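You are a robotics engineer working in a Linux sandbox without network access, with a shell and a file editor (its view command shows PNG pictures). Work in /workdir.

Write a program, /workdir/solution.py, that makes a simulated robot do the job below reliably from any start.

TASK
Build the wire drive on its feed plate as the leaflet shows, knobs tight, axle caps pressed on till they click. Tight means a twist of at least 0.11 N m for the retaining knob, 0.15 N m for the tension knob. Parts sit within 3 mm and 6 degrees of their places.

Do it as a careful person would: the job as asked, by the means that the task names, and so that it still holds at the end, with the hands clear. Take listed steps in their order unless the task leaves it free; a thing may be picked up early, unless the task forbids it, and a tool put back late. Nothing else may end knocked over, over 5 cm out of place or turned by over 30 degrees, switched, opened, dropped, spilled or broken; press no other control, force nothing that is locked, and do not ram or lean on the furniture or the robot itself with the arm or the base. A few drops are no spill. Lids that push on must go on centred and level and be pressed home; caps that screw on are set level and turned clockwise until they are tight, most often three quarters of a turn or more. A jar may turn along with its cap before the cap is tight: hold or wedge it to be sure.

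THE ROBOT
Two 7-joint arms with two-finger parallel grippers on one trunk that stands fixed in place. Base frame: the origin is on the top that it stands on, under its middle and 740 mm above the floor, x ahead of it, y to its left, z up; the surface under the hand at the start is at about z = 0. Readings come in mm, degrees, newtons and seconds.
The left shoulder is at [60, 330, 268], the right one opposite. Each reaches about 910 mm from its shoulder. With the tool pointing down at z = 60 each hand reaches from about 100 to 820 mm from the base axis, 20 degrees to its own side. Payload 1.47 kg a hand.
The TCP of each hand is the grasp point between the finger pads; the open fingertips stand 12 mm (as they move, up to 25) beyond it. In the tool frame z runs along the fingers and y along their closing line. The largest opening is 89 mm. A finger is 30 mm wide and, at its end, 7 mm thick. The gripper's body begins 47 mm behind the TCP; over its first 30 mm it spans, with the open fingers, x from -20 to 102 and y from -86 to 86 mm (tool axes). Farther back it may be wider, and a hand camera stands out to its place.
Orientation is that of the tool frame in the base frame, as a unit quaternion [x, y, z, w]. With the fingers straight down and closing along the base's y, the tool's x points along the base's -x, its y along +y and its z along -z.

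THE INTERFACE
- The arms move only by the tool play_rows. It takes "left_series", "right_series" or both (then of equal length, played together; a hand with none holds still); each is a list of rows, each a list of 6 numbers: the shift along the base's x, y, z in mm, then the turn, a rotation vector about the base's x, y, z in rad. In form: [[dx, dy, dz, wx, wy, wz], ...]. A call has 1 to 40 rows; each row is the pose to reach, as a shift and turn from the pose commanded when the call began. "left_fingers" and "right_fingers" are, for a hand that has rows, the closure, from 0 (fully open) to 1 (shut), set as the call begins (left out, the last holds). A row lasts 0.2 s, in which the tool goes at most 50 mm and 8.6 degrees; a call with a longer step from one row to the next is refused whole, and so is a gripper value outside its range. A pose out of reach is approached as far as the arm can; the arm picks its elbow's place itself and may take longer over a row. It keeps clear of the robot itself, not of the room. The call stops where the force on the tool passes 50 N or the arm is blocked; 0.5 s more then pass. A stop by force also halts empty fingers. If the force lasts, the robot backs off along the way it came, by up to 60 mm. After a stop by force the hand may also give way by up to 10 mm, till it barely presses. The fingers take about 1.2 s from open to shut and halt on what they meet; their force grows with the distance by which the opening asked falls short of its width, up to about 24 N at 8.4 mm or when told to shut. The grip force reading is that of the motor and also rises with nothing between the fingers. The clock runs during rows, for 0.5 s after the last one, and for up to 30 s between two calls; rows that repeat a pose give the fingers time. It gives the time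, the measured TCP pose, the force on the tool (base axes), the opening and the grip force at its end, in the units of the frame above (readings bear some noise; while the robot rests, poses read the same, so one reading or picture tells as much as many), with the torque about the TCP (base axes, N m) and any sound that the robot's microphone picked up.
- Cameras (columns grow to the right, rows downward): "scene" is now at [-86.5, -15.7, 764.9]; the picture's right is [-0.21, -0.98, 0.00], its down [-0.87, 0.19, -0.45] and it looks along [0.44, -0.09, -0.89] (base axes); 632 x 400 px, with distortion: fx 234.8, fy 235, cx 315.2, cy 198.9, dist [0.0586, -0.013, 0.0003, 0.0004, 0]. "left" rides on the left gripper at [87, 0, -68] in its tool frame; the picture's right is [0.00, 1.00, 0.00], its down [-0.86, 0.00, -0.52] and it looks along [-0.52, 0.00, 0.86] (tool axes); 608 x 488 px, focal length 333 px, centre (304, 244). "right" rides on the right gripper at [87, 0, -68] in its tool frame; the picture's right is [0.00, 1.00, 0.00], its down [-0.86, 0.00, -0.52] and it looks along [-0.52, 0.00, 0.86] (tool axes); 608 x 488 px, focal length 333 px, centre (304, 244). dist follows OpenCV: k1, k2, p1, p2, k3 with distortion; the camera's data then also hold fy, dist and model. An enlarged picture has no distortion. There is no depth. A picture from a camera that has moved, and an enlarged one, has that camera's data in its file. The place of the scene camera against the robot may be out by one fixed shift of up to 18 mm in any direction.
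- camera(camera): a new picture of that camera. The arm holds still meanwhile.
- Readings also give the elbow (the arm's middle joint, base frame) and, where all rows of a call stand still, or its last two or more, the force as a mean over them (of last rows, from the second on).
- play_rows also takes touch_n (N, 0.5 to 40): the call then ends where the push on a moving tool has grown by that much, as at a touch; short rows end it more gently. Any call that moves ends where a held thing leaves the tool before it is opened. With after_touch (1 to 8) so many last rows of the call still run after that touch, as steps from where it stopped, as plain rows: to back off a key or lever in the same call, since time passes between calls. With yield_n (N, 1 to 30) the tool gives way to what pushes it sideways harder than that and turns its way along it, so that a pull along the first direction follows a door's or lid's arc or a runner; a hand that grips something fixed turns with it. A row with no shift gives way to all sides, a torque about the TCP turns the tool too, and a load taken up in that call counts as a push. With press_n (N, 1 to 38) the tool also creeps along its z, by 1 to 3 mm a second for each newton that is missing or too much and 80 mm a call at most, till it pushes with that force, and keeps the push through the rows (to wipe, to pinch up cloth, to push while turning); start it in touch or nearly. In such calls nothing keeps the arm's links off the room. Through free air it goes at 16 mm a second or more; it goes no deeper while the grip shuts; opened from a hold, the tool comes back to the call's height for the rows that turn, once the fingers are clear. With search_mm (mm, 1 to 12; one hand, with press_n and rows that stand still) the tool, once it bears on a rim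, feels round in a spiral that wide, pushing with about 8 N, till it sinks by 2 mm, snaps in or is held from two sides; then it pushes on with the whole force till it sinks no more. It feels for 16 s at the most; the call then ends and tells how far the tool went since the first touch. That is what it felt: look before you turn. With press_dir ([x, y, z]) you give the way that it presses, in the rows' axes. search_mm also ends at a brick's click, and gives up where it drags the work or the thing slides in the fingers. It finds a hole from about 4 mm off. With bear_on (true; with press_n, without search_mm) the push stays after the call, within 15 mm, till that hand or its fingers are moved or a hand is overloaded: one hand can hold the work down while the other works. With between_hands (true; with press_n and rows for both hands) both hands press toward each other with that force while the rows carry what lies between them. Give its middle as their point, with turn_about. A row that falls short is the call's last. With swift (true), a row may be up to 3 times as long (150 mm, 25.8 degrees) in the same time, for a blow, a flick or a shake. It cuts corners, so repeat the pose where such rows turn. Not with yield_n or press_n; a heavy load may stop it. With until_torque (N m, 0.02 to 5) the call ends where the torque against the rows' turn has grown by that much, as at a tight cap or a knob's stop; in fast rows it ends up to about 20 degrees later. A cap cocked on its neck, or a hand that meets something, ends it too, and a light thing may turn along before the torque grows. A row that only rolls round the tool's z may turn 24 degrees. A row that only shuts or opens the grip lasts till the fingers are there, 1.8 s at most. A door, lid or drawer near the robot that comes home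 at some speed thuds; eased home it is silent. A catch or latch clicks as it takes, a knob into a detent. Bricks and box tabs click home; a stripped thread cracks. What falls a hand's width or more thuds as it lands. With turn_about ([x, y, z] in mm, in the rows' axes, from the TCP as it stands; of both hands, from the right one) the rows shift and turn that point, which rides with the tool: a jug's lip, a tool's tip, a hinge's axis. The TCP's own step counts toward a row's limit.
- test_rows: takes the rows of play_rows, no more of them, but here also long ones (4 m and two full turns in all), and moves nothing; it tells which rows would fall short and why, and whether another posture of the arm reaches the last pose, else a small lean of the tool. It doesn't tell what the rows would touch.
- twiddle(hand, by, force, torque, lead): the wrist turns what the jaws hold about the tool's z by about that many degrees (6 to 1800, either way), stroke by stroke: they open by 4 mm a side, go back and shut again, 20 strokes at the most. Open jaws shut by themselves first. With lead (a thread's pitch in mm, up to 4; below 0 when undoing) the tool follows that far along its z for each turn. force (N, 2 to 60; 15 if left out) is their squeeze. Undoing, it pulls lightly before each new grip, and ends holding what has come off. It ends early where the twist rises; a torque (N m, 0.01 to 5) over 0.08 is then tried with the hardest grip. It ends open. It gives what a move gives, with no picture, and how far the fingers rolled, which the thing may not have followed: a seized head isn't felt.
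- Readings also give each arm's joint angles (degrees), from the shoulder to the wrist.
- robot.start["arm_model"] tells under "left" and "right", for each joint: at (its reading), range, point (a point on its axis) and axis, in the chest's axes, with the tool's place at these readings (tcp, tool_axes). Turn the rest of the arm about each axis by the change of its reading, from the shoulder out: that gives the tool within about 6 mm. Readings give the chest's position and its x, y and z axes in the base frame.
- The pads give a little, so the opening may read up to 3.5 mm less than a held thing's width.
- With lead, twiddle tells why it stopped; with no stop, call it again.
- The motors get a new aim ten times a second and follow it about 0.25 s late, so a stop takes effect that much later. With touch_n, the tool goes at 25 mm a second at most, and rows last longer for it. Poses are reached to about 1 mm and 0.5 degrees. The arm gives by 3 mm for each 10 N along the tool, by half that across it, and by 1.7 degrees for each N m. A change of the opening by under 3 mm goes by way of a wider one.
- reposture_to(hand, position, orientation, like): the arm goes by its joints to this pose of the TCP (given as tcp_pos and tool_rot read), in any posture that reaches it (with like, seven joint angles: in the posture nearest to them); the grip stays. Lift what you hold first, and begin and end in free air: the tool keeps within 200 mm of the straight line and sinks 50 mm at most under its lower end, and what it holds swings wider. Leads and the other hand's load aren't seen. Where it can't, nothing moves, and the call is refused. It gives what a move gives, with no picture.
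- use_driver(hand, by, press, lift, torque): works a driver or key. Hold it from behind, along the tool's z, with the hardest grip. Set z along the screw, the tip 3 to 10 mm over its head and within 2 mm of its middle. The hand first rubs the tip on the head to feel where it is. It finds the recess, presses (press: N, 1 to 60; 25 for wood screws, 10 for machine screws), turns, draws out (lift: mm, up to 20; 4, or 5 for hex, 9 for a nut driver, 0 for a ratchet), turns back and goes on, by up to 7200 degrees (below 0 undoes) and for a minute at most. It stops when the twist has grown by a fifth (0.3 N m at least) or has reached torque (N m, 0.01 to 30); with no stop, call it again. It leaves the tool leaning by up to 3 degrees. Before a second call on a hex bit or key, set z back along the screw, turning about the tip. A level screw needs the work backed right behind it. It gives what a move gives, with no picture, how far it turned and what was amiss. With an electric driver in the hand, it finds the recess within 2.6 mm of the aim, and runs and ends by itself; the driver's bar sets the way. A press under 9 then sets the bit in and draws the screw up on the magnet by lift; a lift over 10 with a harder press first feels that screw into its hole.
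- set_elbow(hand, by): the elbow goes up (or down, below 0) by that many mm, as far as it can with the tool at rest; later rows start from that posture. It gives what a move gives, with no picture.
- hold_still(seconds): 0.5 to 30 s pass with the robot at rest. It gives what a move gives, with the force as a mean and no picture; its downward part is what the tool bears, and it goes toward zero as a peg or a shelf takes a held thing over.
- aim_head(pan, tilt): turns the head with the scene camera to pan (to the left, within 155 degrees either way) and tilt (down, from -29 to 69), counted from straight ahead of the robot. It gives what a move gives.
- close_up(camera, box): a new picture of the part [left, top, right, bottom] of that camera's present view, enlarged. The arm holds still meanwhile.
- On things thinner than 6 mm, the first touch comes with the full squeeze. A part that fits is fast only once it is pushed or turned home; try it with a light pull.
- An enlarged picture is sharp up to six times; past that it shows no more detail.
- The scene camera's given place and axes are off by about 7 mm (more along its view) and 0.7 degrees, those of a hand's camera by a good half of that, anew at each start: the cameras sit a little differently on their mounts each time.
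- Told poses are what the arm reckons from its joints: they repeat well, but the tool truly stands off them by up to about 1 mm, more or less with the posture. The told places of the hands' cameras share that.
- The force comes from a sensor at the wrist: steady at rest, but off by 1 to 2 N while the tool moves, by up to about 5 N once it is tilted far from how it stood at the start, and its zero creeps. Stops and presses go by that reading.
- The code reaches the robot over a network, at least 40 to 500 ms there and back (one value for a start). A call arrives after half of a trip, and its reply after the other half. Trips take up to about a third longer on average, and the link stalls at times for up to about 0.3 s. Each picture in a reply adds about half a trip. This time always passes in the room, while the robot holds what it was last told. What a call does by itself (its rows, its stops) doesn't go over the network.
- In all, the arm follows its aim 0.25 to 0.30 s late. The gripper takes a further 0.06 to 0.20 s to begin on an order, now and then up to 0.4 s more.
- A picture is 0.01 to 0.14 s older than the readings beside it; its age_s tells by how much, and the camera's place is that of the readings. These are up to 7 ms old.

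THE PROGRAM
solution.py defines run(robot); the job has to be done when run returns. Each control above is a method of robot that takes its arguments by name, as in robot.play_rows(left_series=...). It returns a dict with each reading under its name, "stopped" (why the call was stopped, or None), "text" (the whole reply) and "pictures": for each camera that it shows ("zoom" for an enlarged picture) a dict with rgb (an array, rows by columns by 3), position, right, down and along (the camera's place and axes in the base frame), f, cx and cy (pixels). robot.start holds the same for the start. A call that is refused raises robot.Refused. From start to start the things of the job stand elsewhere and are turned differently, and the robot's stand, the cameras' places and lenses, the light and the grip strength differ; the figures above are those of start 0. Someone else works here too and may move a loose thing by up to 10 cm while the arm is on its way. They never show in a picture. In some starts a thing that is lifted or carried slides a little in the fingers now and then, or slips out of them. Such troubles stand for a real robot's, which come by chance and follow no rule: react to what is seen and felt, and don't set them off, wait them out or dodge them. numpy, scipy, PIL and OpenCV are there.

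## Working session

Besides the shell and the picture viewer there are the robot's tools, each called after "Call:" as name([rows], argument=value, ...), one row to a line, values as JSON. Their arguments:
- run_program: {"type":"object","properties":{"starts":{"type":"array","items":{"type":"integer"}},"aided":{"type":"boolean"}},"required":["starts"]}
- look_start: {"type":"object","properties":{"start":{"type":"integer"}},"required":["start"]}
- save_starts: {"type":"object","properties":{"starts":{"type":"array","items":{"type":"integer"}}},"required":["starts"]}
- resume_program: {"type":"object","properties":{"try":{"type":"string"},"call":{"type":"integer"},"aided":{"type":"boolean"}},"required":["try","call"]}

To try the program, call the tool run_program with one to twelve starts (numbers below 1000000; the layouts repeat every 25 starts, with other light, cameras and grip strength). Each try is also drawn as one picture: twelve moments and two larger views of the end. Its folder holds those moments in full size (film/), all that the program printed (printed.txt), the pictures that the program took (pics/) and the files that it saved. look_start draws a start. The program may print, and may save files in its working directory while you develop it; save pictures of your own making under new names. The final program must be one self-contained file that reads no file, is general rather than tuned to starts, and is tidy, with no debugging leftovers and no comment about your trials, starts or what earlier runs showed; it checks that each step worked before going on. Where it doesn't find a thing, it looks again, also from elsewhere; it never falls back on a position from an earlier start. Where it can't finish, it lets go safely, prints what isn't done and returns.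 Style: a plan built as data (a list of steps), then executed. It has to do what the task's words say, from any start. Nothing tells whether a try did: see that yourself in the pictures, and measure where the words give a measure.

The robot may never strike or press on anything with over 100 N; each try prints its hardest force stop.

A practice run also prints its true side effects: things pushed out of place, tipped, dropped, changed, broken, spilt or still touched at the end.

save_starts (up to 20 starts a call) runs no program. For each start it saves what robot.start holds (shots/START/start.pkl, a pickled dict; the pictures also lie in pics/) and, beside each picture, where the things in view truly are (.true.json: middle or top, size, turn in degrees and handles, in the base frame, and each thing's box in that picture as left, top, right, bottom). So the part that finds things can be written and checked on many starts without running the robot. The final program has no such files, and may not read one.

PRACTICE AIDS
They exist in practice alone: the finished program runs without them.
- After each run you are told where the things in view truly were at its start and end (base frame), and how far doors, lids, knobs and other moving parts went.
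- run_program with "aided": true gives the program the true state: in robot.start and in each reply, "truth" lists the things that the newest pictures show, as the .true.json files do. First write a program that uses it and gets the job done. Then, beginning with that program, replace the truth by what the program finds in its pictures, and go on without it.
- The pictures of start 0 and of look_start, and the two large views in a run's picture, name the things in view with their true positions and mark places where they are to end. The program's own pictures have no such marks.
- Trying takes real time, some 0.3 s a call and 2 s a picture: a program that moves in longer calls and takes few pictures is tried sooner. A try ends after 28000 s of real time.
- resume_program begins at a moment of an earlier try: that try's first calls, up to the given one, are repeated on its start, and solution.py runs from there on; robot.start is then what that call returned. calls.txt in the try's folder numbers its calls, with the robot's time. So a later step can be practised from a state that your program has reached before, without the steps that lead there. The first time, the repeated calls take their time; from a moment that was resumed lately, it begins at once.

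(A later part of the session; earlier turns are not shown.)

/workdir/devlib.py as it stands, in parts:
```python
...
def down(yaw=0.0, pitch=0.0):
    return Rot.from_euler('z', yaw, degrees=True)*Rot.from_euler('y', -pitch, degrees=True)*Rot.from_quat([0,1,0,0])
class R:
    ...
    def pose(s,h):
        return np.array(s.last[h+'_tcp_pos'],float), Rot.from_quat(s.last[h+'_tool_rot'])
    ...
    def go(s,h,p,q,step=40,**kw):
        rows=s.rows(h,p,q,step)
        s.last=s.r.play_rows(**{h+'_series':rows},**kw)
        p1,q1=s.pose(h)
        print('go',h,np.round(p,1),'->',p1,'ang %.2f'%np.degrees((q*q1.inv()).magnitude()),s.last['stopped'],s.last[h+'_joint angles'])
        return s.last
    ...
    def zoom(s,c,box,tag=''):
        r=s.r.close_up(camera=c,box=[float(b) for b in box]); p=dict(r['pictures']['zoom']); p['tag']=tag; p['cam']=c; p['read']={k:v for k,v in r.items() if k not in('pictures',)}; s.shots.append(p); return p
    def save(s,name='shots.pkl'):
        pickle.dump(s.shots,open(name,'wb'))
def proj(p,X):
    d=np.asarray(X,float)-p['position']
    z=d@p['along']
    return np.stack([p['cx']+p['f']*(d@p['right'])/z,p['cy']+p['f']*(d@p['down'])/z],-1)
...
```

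```bash
cd /workdir && mkdir -p v && python3 -c "
import pickle,numpy as np,cv2
S=pickle.load(open('runs/005_start0/shots.pkl','rb'))
ims=[np.clip(s['rgb'][::-1,::-1]*1.4,0,255).astype('uint8') for s in S]
print([i.shape for i in ims])
ims=[cv2.resize(i,(608,488)) for i in ims]
for k in range(3):
    m=np.vstack([np.hstack(ims[4*k:4*k+2]),np.hstack(ims[4*k+2:4*k+4])])
    cv2.imwrite('v/leaf%d.png'%k,m[...,::-1])
"
```

```text
[(488, 608, 3), (488, 608, 3), (488, 608, 3), (488, 608, 3), (488, 608, 3), (488, 608, 3), (488, 608, 3), (488, 608, 3), (488, 608, 3), (488, 608, 3), (488, 608, 3), (488, 608, 3)]
```

View /workdir/v/leaf0.png

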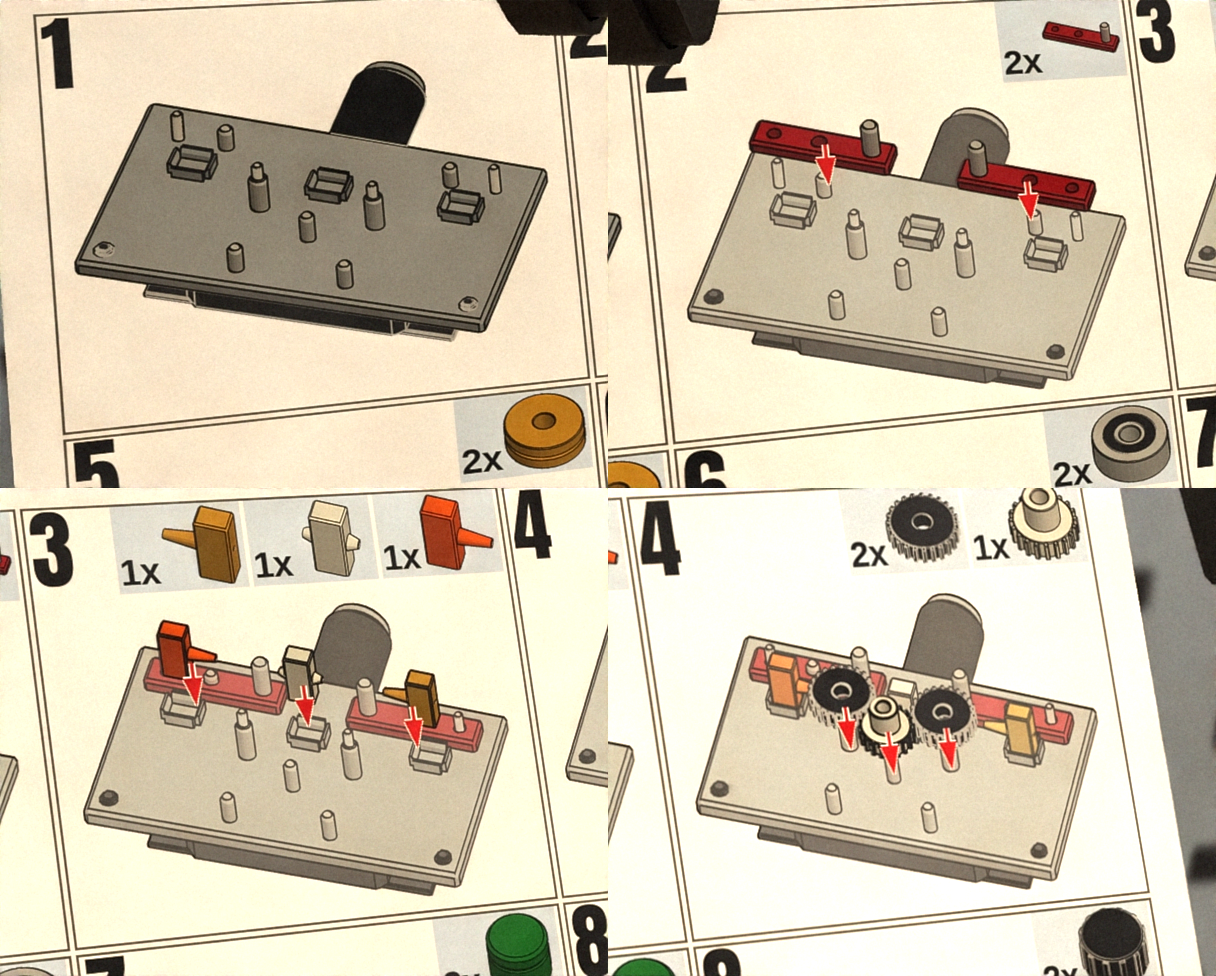

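View /workdir/v/leaf1.png

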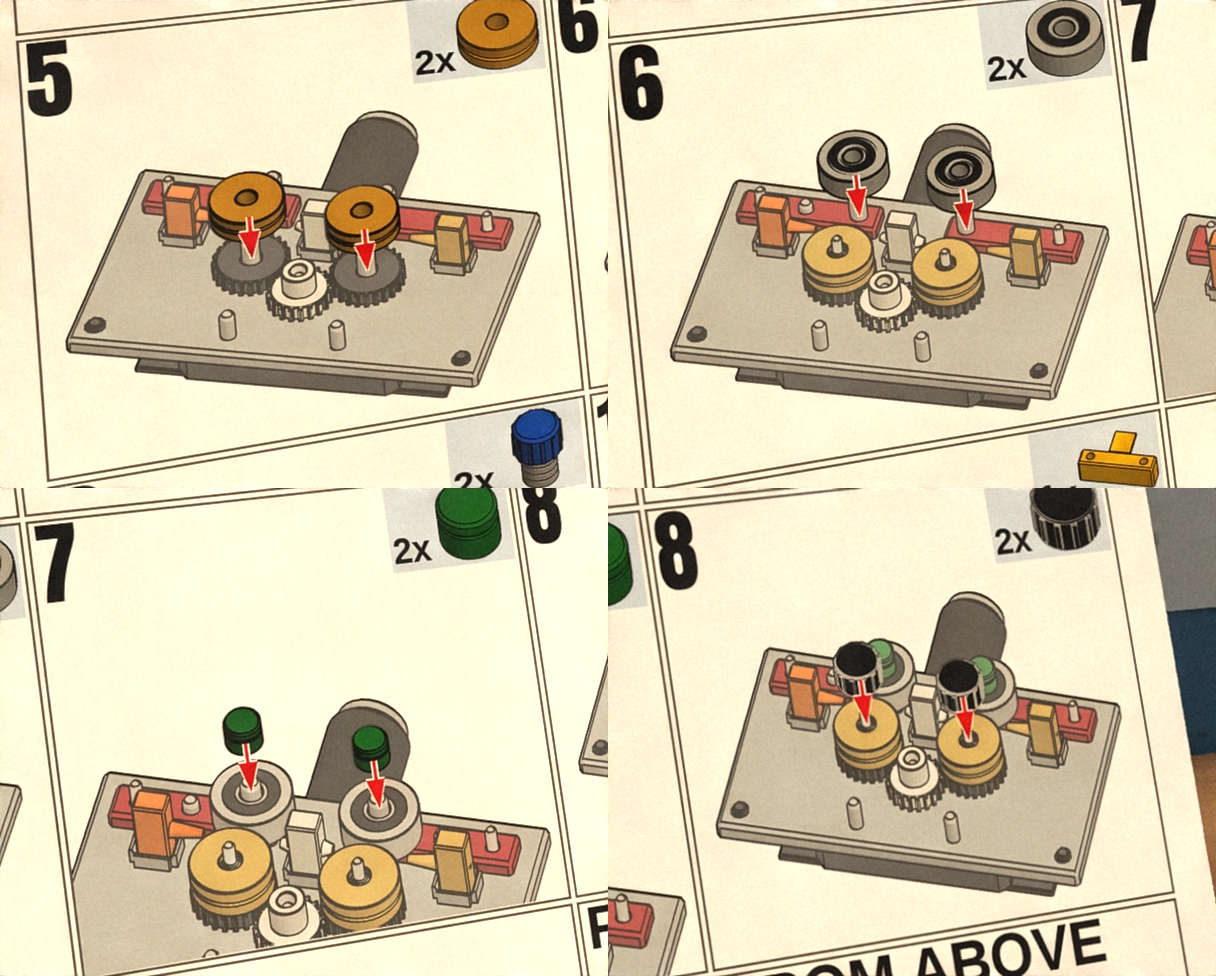

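View /workdir/v/leaf2.png

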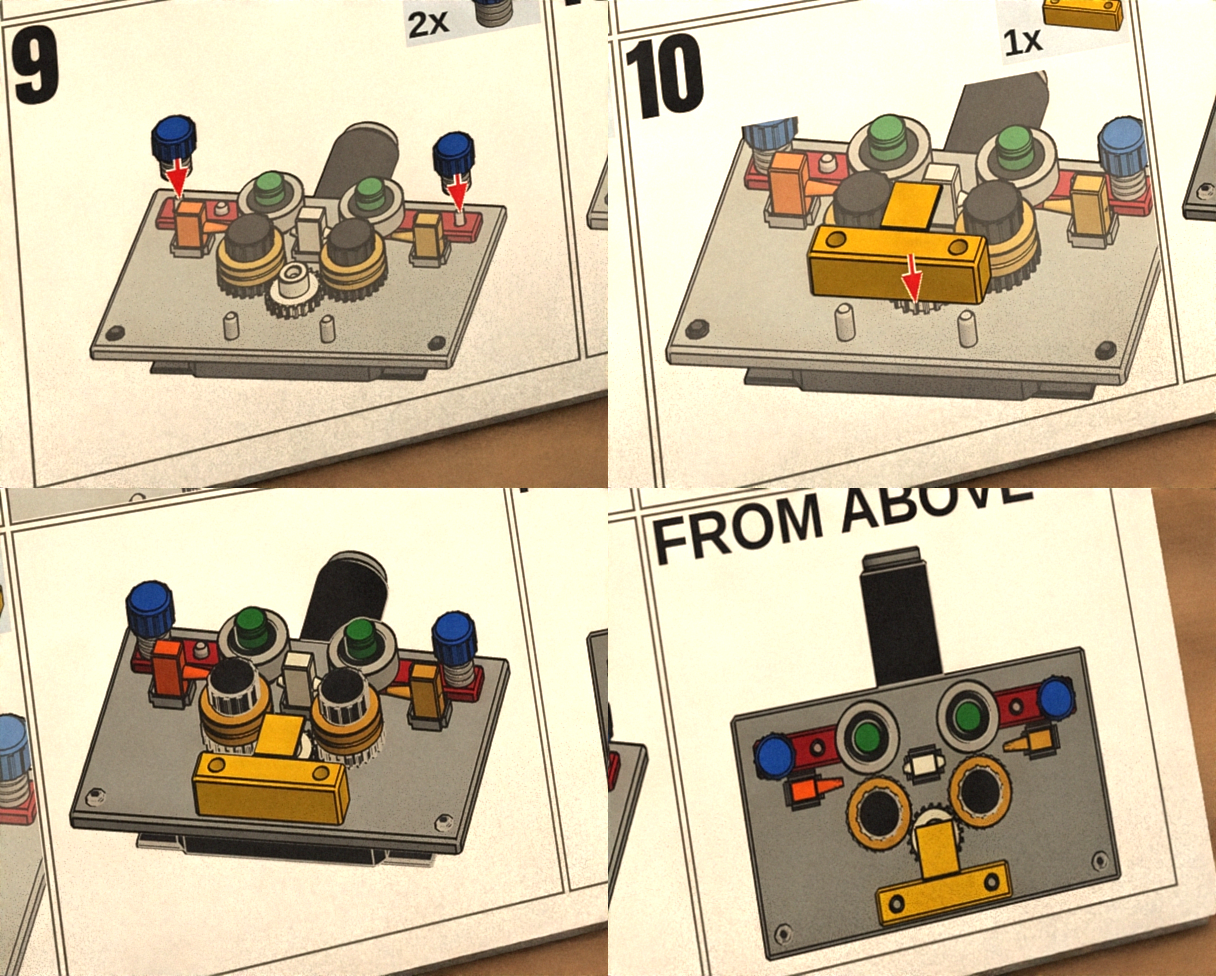

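```bash
cd /workdir
python3 -c "
import pickle,numpy as np,cv2,json
for k in range(2):
  ims=[]
  for s in range(k*9+2,k*9+11):
    d=pickle.load(open(f'shots/{s}/start.pkl','rb'))
    im=d['pictures']['scene']['rgb'].copy()
    cv2.putText(im,str(s),(5,25),0,0.9,(255,255,0),2)
    ims.append(im[:, 66:566] if im.shape[1]>=566 else im)
    print(s,{c:(p['rgb'].shape,p['f']) for c,p in d['pictures'].items()},d['head pan, tilt'],d['pictures']['scene']['position'],d['left_tcp_pos'],d['right_tcp_pos'],d['chest position'])
  ims=[cv2.resize(i,(500,400)) for i in ims]
  cv2.imwrite(f'v/sc{k}.png',np.vstack([np.hstack(ims[i*3:i*3+3]) for i in range(3)])[...,::-1])
"
```

```text
2 {'scene': ((400, 632, 3), 282.1), 'right': ((488, 608, 3), 332.8), 'left': ((488, 608, 3), 332.8)} [1.1, 64.2] [-87.    1.3 763.2] [374.7, 271.3, 379.5] [377.7, -104.7, 357.9] [-0.1, -0.0, 268.2]
3 {'scene': ((400, 632, 3), 298.3), 'right': ((488, 608, 3), 332.8), 'left': ((488, 608, 3), 332.8)} [20.2, 60.5] [-85.9  27.3 768.2] [411.7, 490.4, 305.9] [462.8, 5.7, 374.4] [0.2, 0.0, 268.1]
4 {'scene': ((400, 632, 3), 264.1), 'right': ((488, 608, 3), 332.8), 'left': ((488, 608, 3), 332.8)} [-16.5, 65.2] [-91.6 -20.2 762. ] [500.6, 27.9, 325.7] [407.3, -394.5, 295.6] [0.1, 0.0, 268.0]
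5 {'scene': ((400, 632, 3), 278.1), 'right': ((488, 608, 3), 332.8), 'left': ((488, 608, 3), 332.8)} [7.7, 62.6] [-85.   10.  765.5] [435.8, 155.2, 283.0] [375.7, -112.1, 309.7] [-0.0, -0.1, 268.0]
6 {'scene': ((400, 632, 3), 262.6), 'right': ((488, 608, 3), 332.8), 'left': ((488, 608, 3), 332.8)} [15.1, 64.6] [-90.1  18.8 762.8] [480.4, 421.5, 284.8] [462.2, -21.6, 370.2] [0.0, 0.0, 268.1]
7 {'scene': ((400, 632, 3), 261.8), 'right': ((488, 608, 3), 332.8), 'left': ((488, 608, 3), 332.8)} [-6.4, 62.9] [-85.3  -8.4 764.9] [380.6, 263.1, 335.7] [532.0, -74.1, 352.4] [-0.2, -0.1, 268.0]
8 {'scene': ((400, 632, 3), 279.4), 'right': ((488, 608, 3), 332.8), 'left': ((488, 608, 3), 332.8)} [19.3, 61.6] [-87.2  25.5 766.6] [186.8, 710.2, 352.7] [387.7, 55.7, 333.7] [-0.1, 0.0, 268.1]
9 {'scene': ((400, 632, 3), 291.4), 'right': ((488, 608, 3), 332.8), 'left': ((488, 608, 3), 332.8)} [-3.1, 64.6] [-87.7  -3.9 762.7] [484.4, 129.5, 284.6] [341.8, -191.2, 364.0] [-0.0, -0.0, 268.0]
10 {'scene': ((400, 632, 3), 314.6), 'right': ((488, 608, 3), 332.8), 'left': ((488, 608, 3), 332.8)} [2.2, 64.2] [-86.9   2.7 763.3] [365.5, 141.1, 330.7] [369.9, -129.1, 321.7] [-0.0, 0.0, 268.0]
11 {'scene': ((400, 632, 3), 308.7), 'right': ((488, 608, 3), 332.8), 'left': ((488, 608, 3), 332.8)} [-3.1, 63.0] [-85.2  -4.1 764.8] [346.5, 182.3, 382.3] [381.9, -87.4, 285.3] [0.0, -0.1, 268.1]
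12 {'scene': ((400, 632, 3), 282.7), 'right': ((488, 608, 3), 332.8), 'left': ((488, 608, 3), 332.8)} [-4.2, 61.7] [-83.1  -5.6 766.6] [417.2, 200.6, 287.3] [379.9, -93.5, 315.7] [0.0, -0.2, 267.9]
13 {'scene': ((400, 632, 3), 252.8), 'right': ((488, 608, 3), 332.8), 'left': ((488, 608, 3), 332.8)} [0.3, 62.9] [-8.480e+01  5.000e-01  7.651e+02] [344.0, 187.2, 371.5] [354.7, -165.2, 363.8] [0.1, -0.0, 267.9]
14 {'scene': ((400, 632, 3), 250.4), 'right': ((488, 608, 3), 332.8), 'left': ((488, 608, 3), 332.8)} [-6.6, 64.1] [-87.2  -8.5 763.5] [386.5, 255.4, 381.2] [376.3, -106.0, 322.4] [-0.0, 0.1, 268.0]
15 {'scene': ((400, 632, 3), 242.5), 'right': ((488, 608, 3), 332.8), 'left': ((488, 608, 3), 332.8)} [0.6, 62.5] [-84.2   0.8 765.5] [410.2, 213.5, 300.6] [424.5, -183.5, 306.0] [-0.1, -0.1, 268.2]
16 {'scene': ((400, 632, 3), 270.7), 'right': ((488, 608, 3), 332.8), 'left': ((488, 608, 3), 332.8)} [5.6, 60.2] [-81.    7.7 768.7] [353.4, 298.8, 342.8] [462.2, 0.5, 378.3] [-0.1, -0.0, 267.9]
17 {'scene': ((400, 632, 3), 287.4), 'right': ((488, 608, 3), 332.8), 'left': ((488, 608, 3), 332.8)} [2.5, 61.2] [-82.1   3.4 767.3] [338.0, 198.7, 375.7] [379.4, -97.4, 373.8] [-0.1, -0.1, 268.0]
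18 {'scene': ((400, 632, 3), 255.7), 'right': ((488, 608, 3), 332.8), 'left': ((488, 608, 3), 332.8)} [-1.1, 62.2] [-83.6  -1.4 765.9] [393.4, 243.4, 326.2] [368.6, -131.5, 329.0] [0.0, -0.1, 268.0]
19 {'scene': ((400, 632, 3), 236.7), 'right': ((488, 608, 3), 332.8), 'left': ((488, 608, 3), 332.8)} [40.7, 62.3] [-102.3   49.6  765.7] [322.4, 450.7, 382.8] [462.0, 20.9, 343.6] [-0.0, -0.1, 268.1]
```

View /workdir/v/sc0.png

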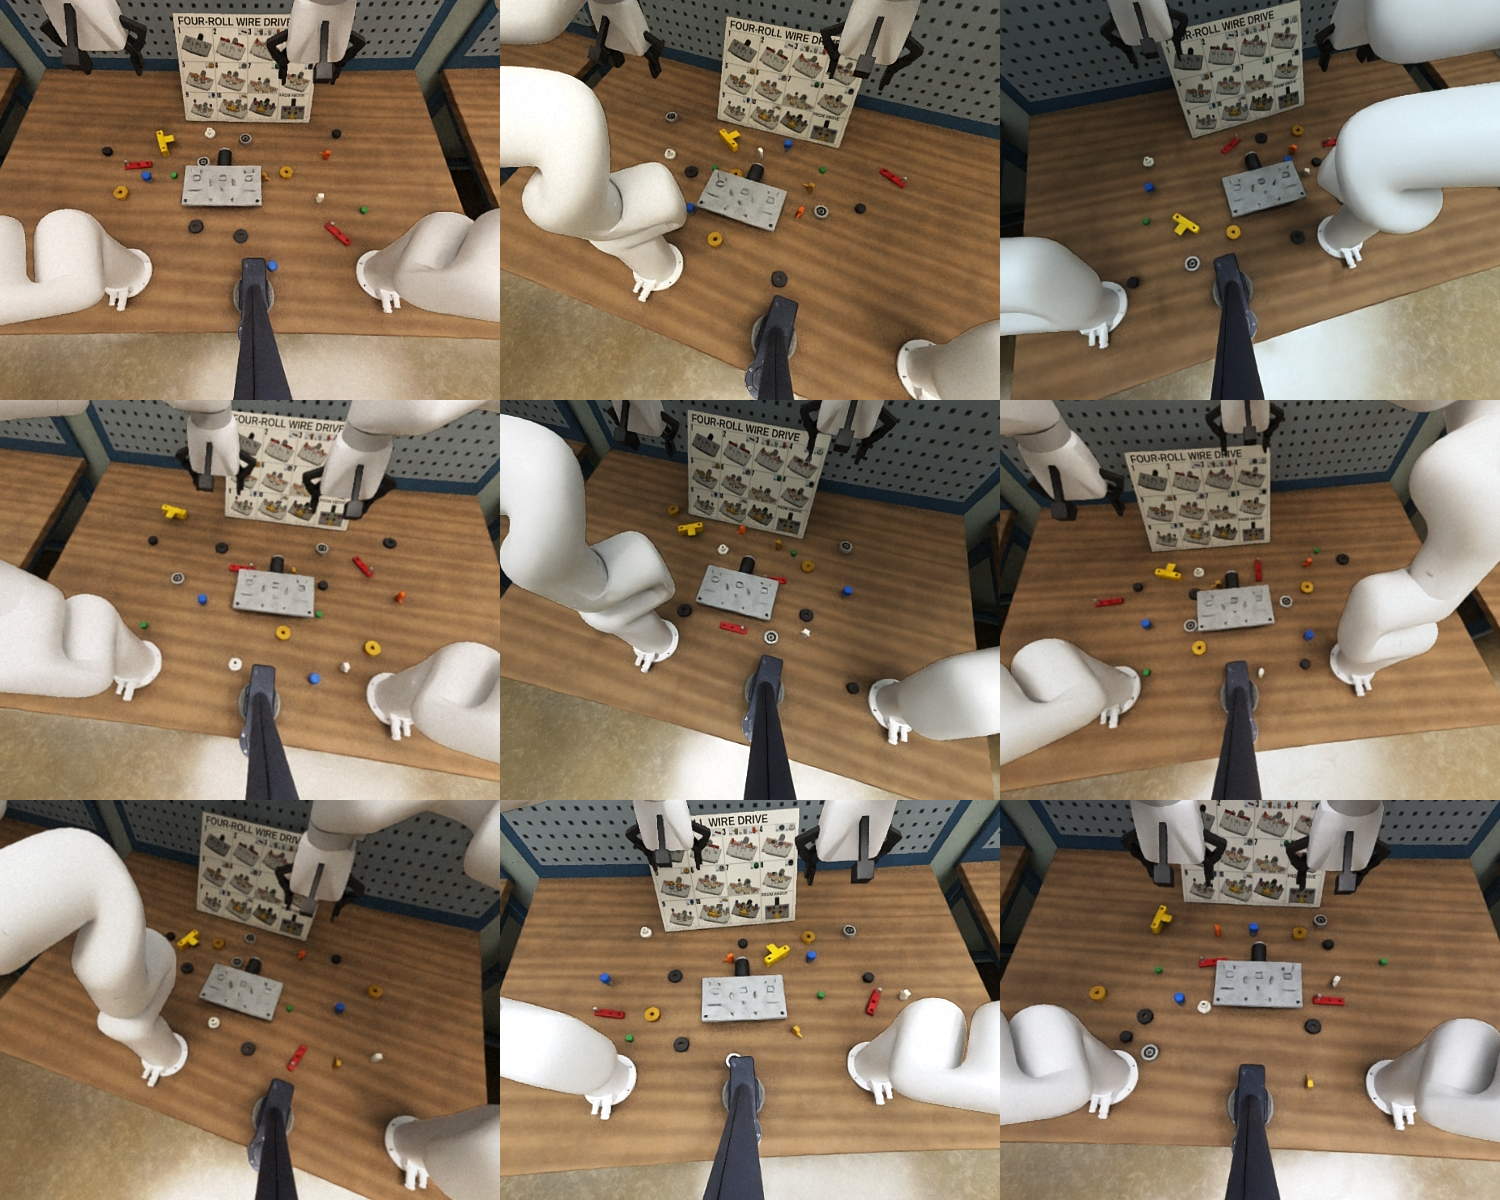

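View /workdir/v/sc1.png

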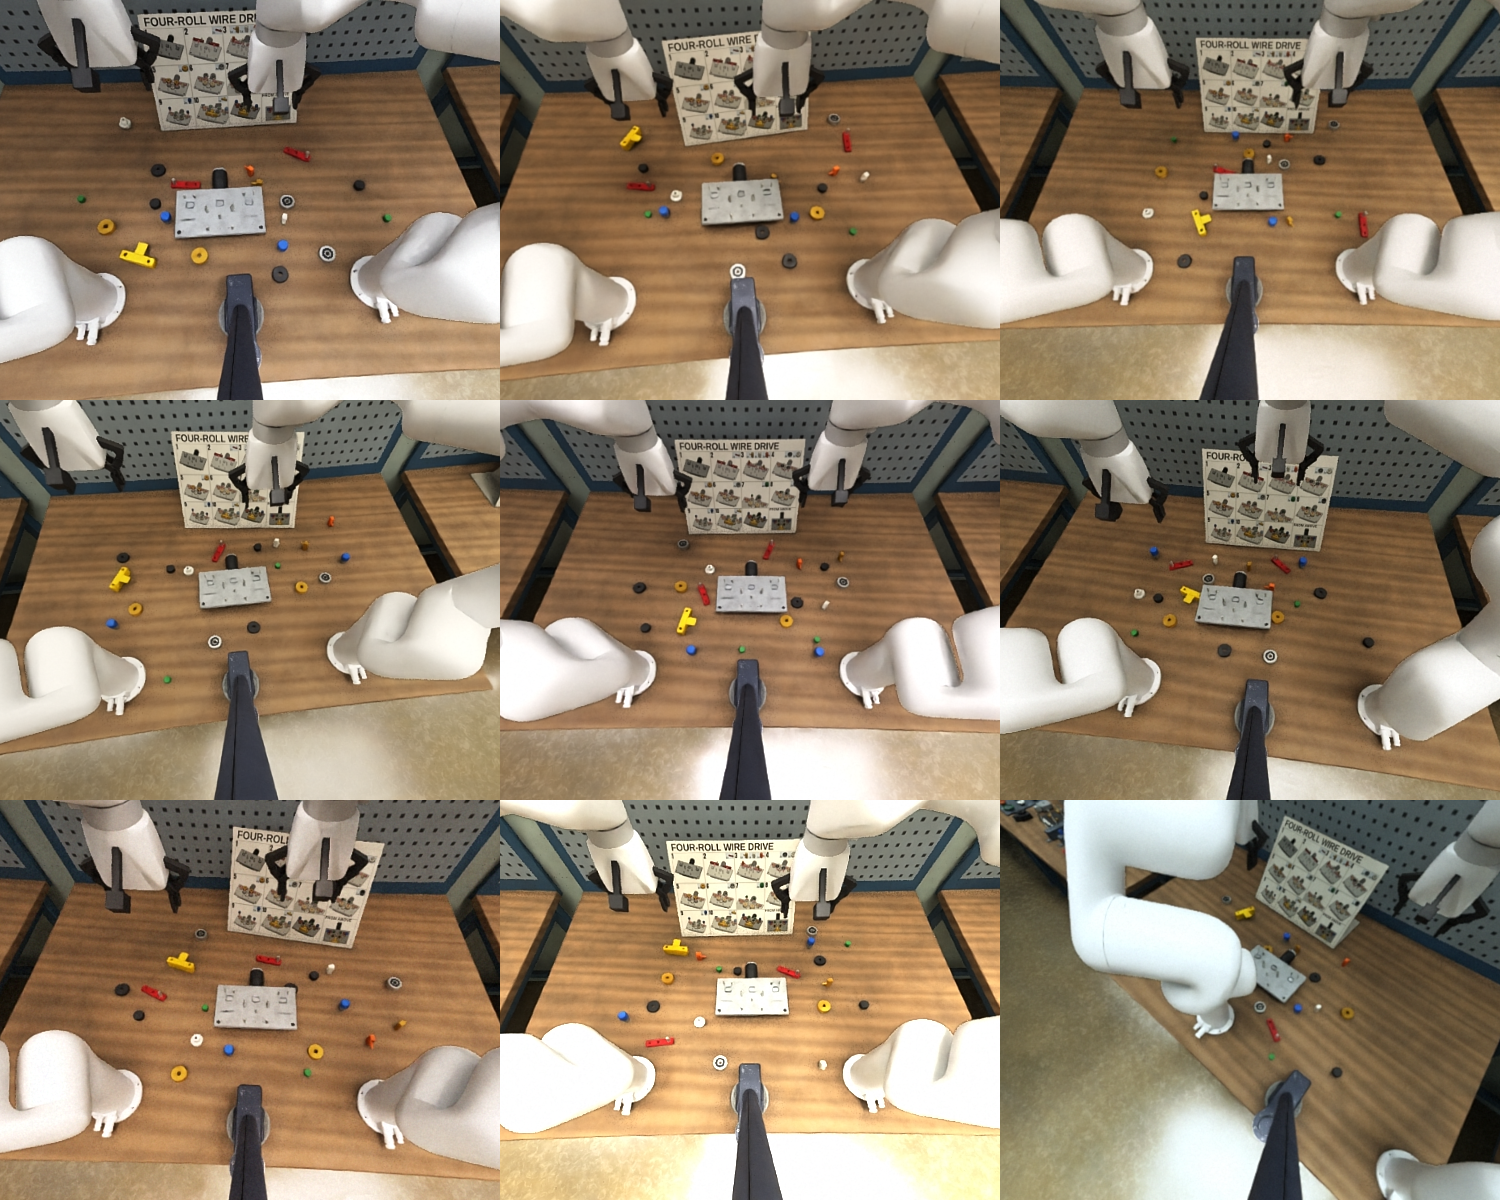

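```bash
cd /workdir && python3 -c "
import pickle,numpy as np,cv2,json
img=np.full((900,1500,3),255,np.uint8)
def P(x,y): return int(750-y),int(800-x)
cv2.circle(img,P(60,330),70,(0,0,0),1);cv2.circle(img,P(60,-330),70,(0,0,0),1);cv2.circle(img,P(0,0),50,(0,0,0),1)
tl=set();names={}
for s in range(20):
    T={}
    for c in ['scene','left','right']:
        for t in json.load(open(f'shots/{s}/pics/000_{c}.true.json'))['things']:
            T[(t['name'],tuple(t['centre']))]=t
    print(s,len(T),end='; ')
    for t in T.values():
        tl.add((t['name'],t['tilt'],tuple(t['size']),tuple(t['foot_top_z'])))
        x,y,_=t['centre']; cv2.circle(img,P(x,y),4,(255,0,0),-1); cv2.putText(img,'%d%s'%(s,t['name'][0]),P(x,y),0,0.35,(0,0,255),1)
for x in range(0,800,100): cv2.line(img,P(x,-750),P(x,750),(200,200,200),1)
for y in range(-700,800,100): cv2.line(img,P(-100,y),P(800,y),(200,200,200),1)
cv2.imwrite('v/dist.png',img)
print()
for t in sorted(tl): print(t)
"
```

```text
0 16; 1 16; 2 16; 3 16; 4 16; 5 16; 6 16; 7 16; 8 16; 9 16; 10 16; 11 16; 12 16; 13 16; 14 16; 15 16; 16 16; 17 16; 18 16; 19 16; 
('axle cap', 0, (18.0, 18.0, 14.0), (0.0, 14.0))
('carrier gear', 0, (39.0, 39.0, 10.0), (0.0, 10.0))
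('centre guide', 0, (26.0, 12.0, 36.0), (0.0, 36.0))
('gear guard', 0, (84.0, 48.0, 30.0), (0.0, 30.0))
('grooved drive roller', 0, (40.0, 40.0, 16.0), (0.0, 16.0))
('inlet guide', 0, (32.0, 12.0, 36.0), (0.0, 36.0))
('motor pinion', 0, (33.0, 33.0, 25.0), (0.0, 25.0))
('outlet guide', 0, (32.0, 12.0, 36.0), (0.0, 36.0))
('pressure lever', 0, (81.0, 20.0, 34.0), (0.0, 34.0))
('retaining knob', 0, (27.0, 27.0, 16.0), (0.0, 16.0))
('smooth pressure roller', 0, (40.0, 40.0, 16.0), (0.0, 16.0))
('tension knob', 0, (24.0, 24.0, 40.0), (0.0, 40.0))
```

View /workdir/v/dist.png

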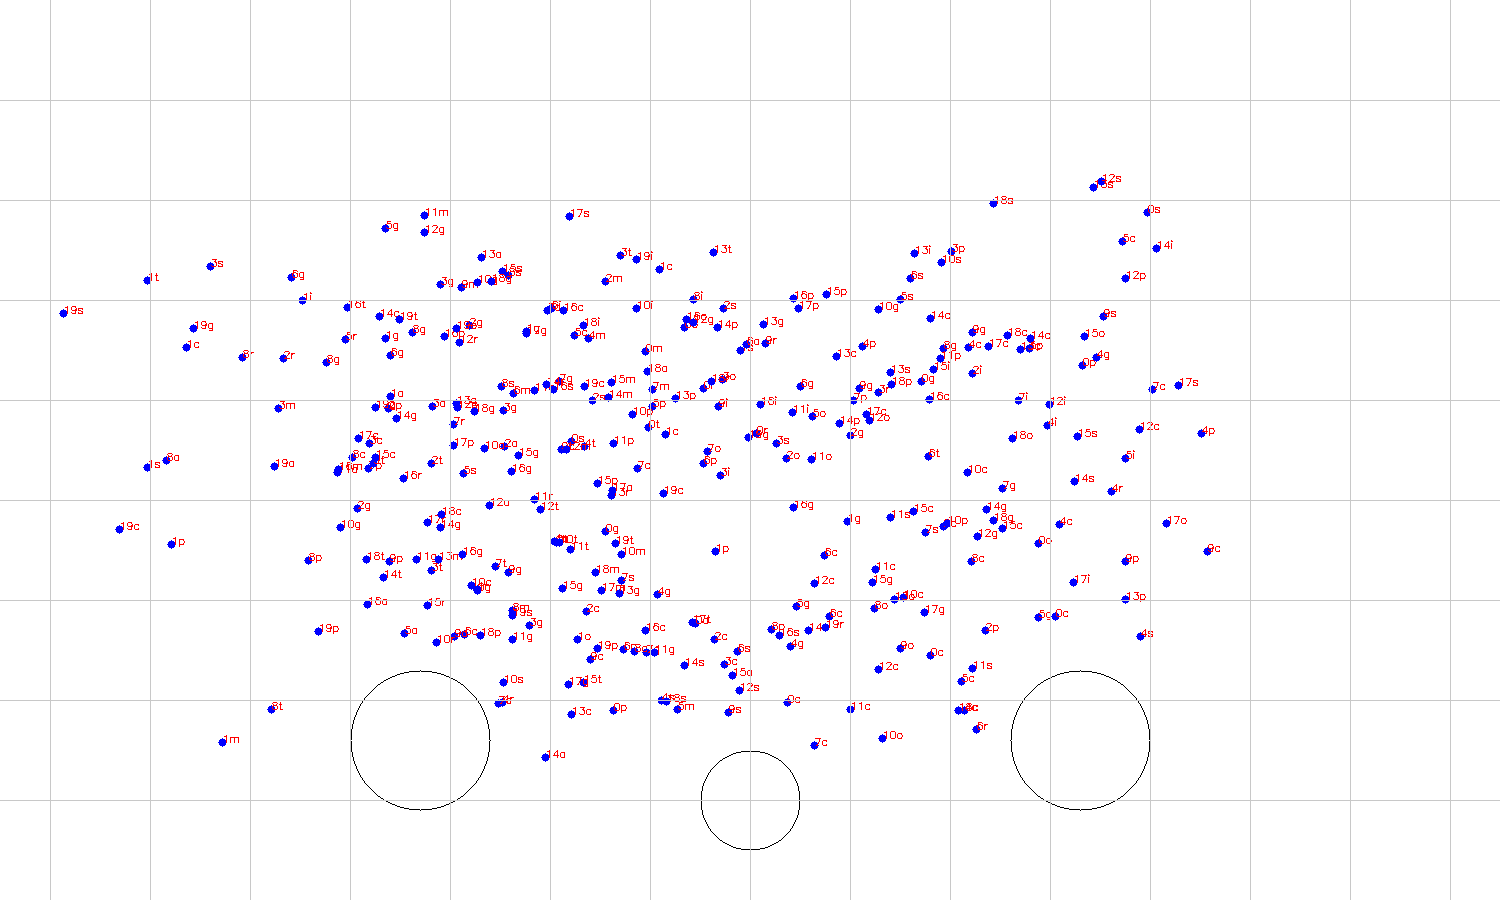

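```bash
cd /workdir
cat >> devlib.py <<'EOF'
def viewpose(target,yaw,dist,pitch=0):
    q=down(yaw,pitch)
    along=q.apply([-0.517,0,0.856])
    return np.array(target)-along*dist-q.apply([87,0,-68]), q
def zoomat(b,c,X,rad,tag=''):
    p,q=b.pose(c)
    cam=dict(position=p+q.apply([87,0,-68]),right=q.apply([0,1,0]),down=q.apply([-.856,0,-.517]),along=q.apply([-.517,0,.856]),f=332.8,cx=304,cy=244)
    u,v=proj(cam,X); w=rad*332.8/((np.array(X)-cam['position'])@cam['along'])
    return b.zoom(c,[max(0,u-w),max(0,v-w*.803),min(608,u+w),min(488,v+w*.803)],tag)
EOF
cat > main.py <<'EOF'
def run(robot):
    b=R(robot)
    b.go('right',[330,-450,320],down(0))
    C=np.array([270,-35,55])
    for yaw,pitch,dist in [(0,0,260),(0,-28,260),(60,0,260),(120,0,260),(180,0,250)]:
        b.go('left',*viewpose(C,yaw,dist,pitch))
        b.cam('left','full')
        zoomat(b,'left',C,135,'plate')
        zoomat(b,'left',C+[20,55,0],65,'L')
        zoomat(b,'left',C+[0,-55,0],65,'R')
    b.save()
EOF
cat devlib.py main.py > solution.py
```

```text
(no output)
```

Call:
run_program(starts=[0], aided=true)

```text
start 0: the program ran to its end; ended at 25 s after 26 calls; force stops 0; side effects: none; picture: runs/006_start0/film.png
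truly, at the start (base frame, mm): pressure lever middle [90.0, 137.0, 17.0], turned -64.0 degrees; carrier gear middle [98.0, -37.0, 5.0], turned 75.0 degrees; grooved drive roller middle [269.0, 145.0, 8.0], turned -28.0 degrees; smooth pressure roller middle [359.0, 179.0, 8.0], turned -103.0 degrees; pressure lever middle [435.0, -332.0, 17.0], turned -6.0 degrees; carrier gear middle [184.0, -305.0, 5.0], turned -115.0 degrees; grooved drive roller middle [419.0, -171.0, 8.0], turned -89.0 degrees; smooth pressure roller middle [588.0, -397.0, 8.0], turned -11.0 degrees; motor pinion middle [449.0, 105.0, 13.0], turned 2.0 degrees; inlet guide middle [412.0, 47.0, 18.0], turned 92.0 degrees; centre guide middle [145.0, -180.0, 18.0], turned 169.0 degrees; outlet guide middle [257.0, -288.0, 18.0], turned 66.0 degrees; gear guard middle [210.0, 273.0, 15.0], turned -45.0 degrees; retaining knob middle [367.0, -6.0, 8.0], turned 121.0 degrees; tension knob middle [373.0, 102.0, 20.0], turned 108.0 degrees; axle cap middle [177.0, 55.0, 7.0], turned 20.0 degrees
truly, at the end (base frame, mm): pressure lever middle [90.0, 137.0, 17.0], turned -64.0 degrees; carrier gear middle [98.0, -37.0, 5.0], turned 75.0 degrees; grooved drive roller middle [269.0, 145.0, 8.0], turned -28.0 degrees; smooth pressure roller middle [359.0, 179.0, 8.0], turned -103.0 degrees; pressure lever middle [435.0, -332.0, 17.0], turned -6.0 degrees; carrier gear middle [184.0, -305.0, 5.0], turned -115.0 degrees; grooved drive roller middle [419.0, -171.0, 8.0], turned -89.0 degrees; smooth pressure roller middle [588.0, -397.0, 8.0], turned -11.0 degrees; motor pinion middle [449.0, 105.0, 13.0], turned 2.0 degrees; inlet guide middle [412.0, 47.0, 18.0], turned 92.0 degrees; centre guide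 middle [145.0, -180.0, 18.0], turned 169.0 degrees; outlet guide middle [257.0, -288.0, 18.0], turned 66.0 degrees; gear guard middle [210.0, 273.0, 15.0], turned -45.0 degrees; retaining knob middle [367.0, -6.0, 8.0], turned 121.0 degrees; tension knob middle [373.0, 102.0, 20.0], turned 108.0 degrees; axle cap middle [177.0, 55.0, 7.0], turned 20.0 degrees
go right [ 330 -450  320] -> [ 330.9 -449.   319.5] ang 0.16 None [56.3, -65.8, -43.1, 129.7, -40.2, 104.5, -156.5]
go left [222.6 -35.  209.6] -> [221.9 -35.  209.8] ang 0.16 None [49.1, -12.6, 16.2, 132.9, 3.9, 59.4, -117.1]
go left [300.7 -35.  213.7] -> [301.9 -35.2 214.6] ang 0.33 None [40.9, 9.6, 5.2, 107.9, 19.4, 83.1, -139.7]
go left [246.3 -76.1 209.6] -> [245.9 -76.9 209.3] ang 0.36 None [49.5, -3.3, 15.8, 123.7, 0.7, 59.4, -54.8]
go left [293.7 -76.1 209.6] -> [293.7 -75.7 209.2] ang 0.44 None [45.5, 0.9, 14.5, 119.2, 0.1, 59.9, -0.3]
go left [312.2 -35.  201. ] -> [311.9 -35.1 200.8] ang 0.26 None [41.8, -3.3, 13.4, 125.2, 1.0, 58.0, 54.8]
```

```bash
cd /workdir && cat > mont.py <<'EOF'
import sys,pickle,numpy as np,cv2
def mont(ims,cols,out,w=608,h=488,labels=None):
    r=[]
    for i,im in enumerate(ims):
        im=cv2.resize(im,(w,h),interpolation=cv2.INTER_AREA).copy()
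        if labels: cv2.putText(im,str(labels[i]),(3,14),0,0.5,(255,255,0),1)
        r.append(im)
    while len(r)%cols: r.append(np.zeros_like(r[0]))
    cv2.imwrite(out,np.vstack([np.hstack(r[i:i+cols]) for i in range(0,len(r),cols)])[...,::-1])
if __name__=='__main__':
    S=pickle.load(open(sys.argv[1],'rb')); idx=eval(sys.argv[2]); cols=int(sys.argv[3]); w=int(sys.argv[4]) if len(sys.argv)>4 else 608
    mont([S[i]['rgb'] for i in idx],cols,'v/m.png',w,int(w*488/608),['%d %s'%(i,S[i].get('tag','')) for i in idx])
EOF
python3 mont.py runs/006_start0/shots.pkl "[1,5,9,17]" 2
```

```text
(no output)
```

View /workdir/v/m.png

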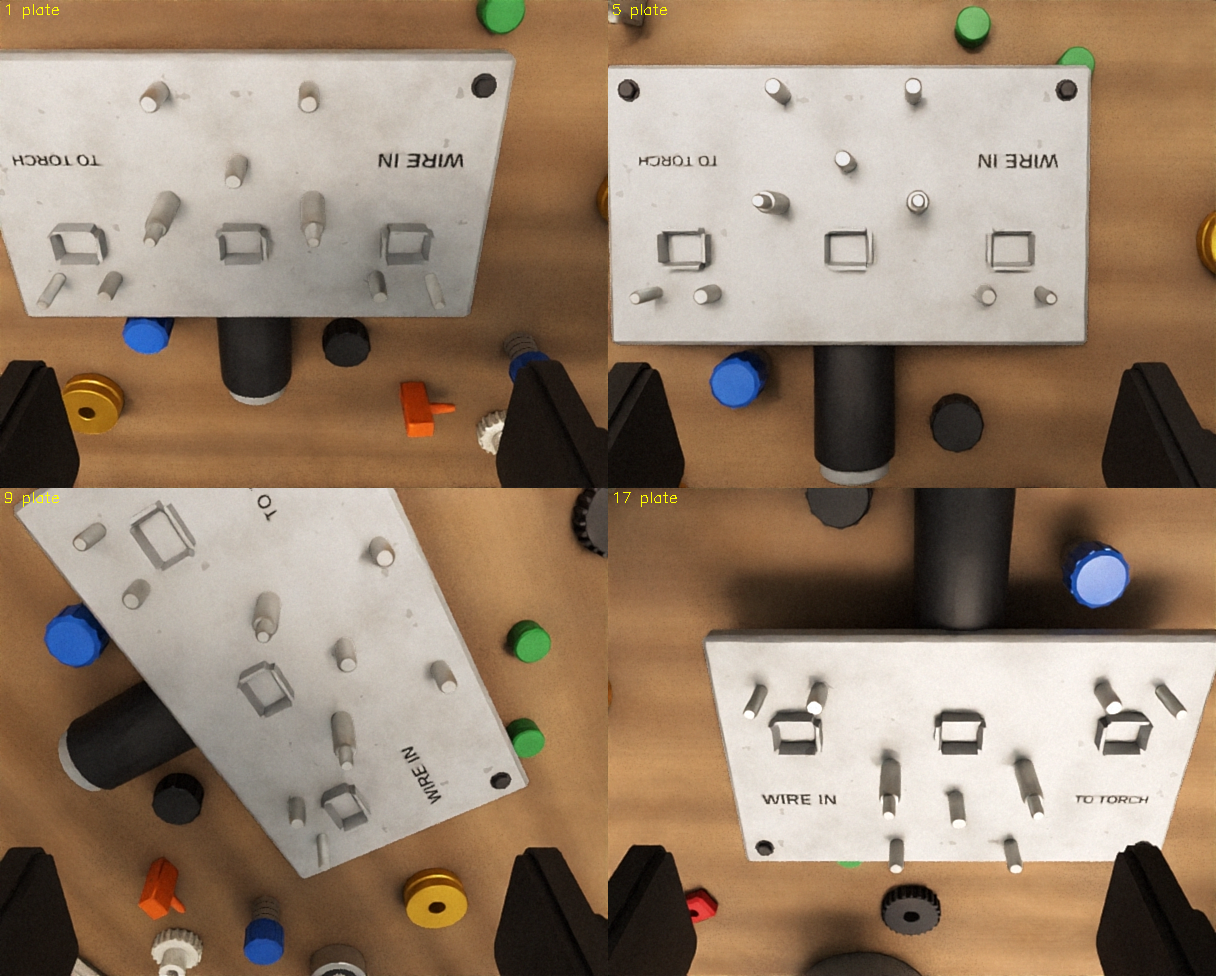

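```bash
cd /workdir && python3 mont.py runs/006_start0/shots.pkl "[6,7,18,19]" 2
```

```text
(no output)
```

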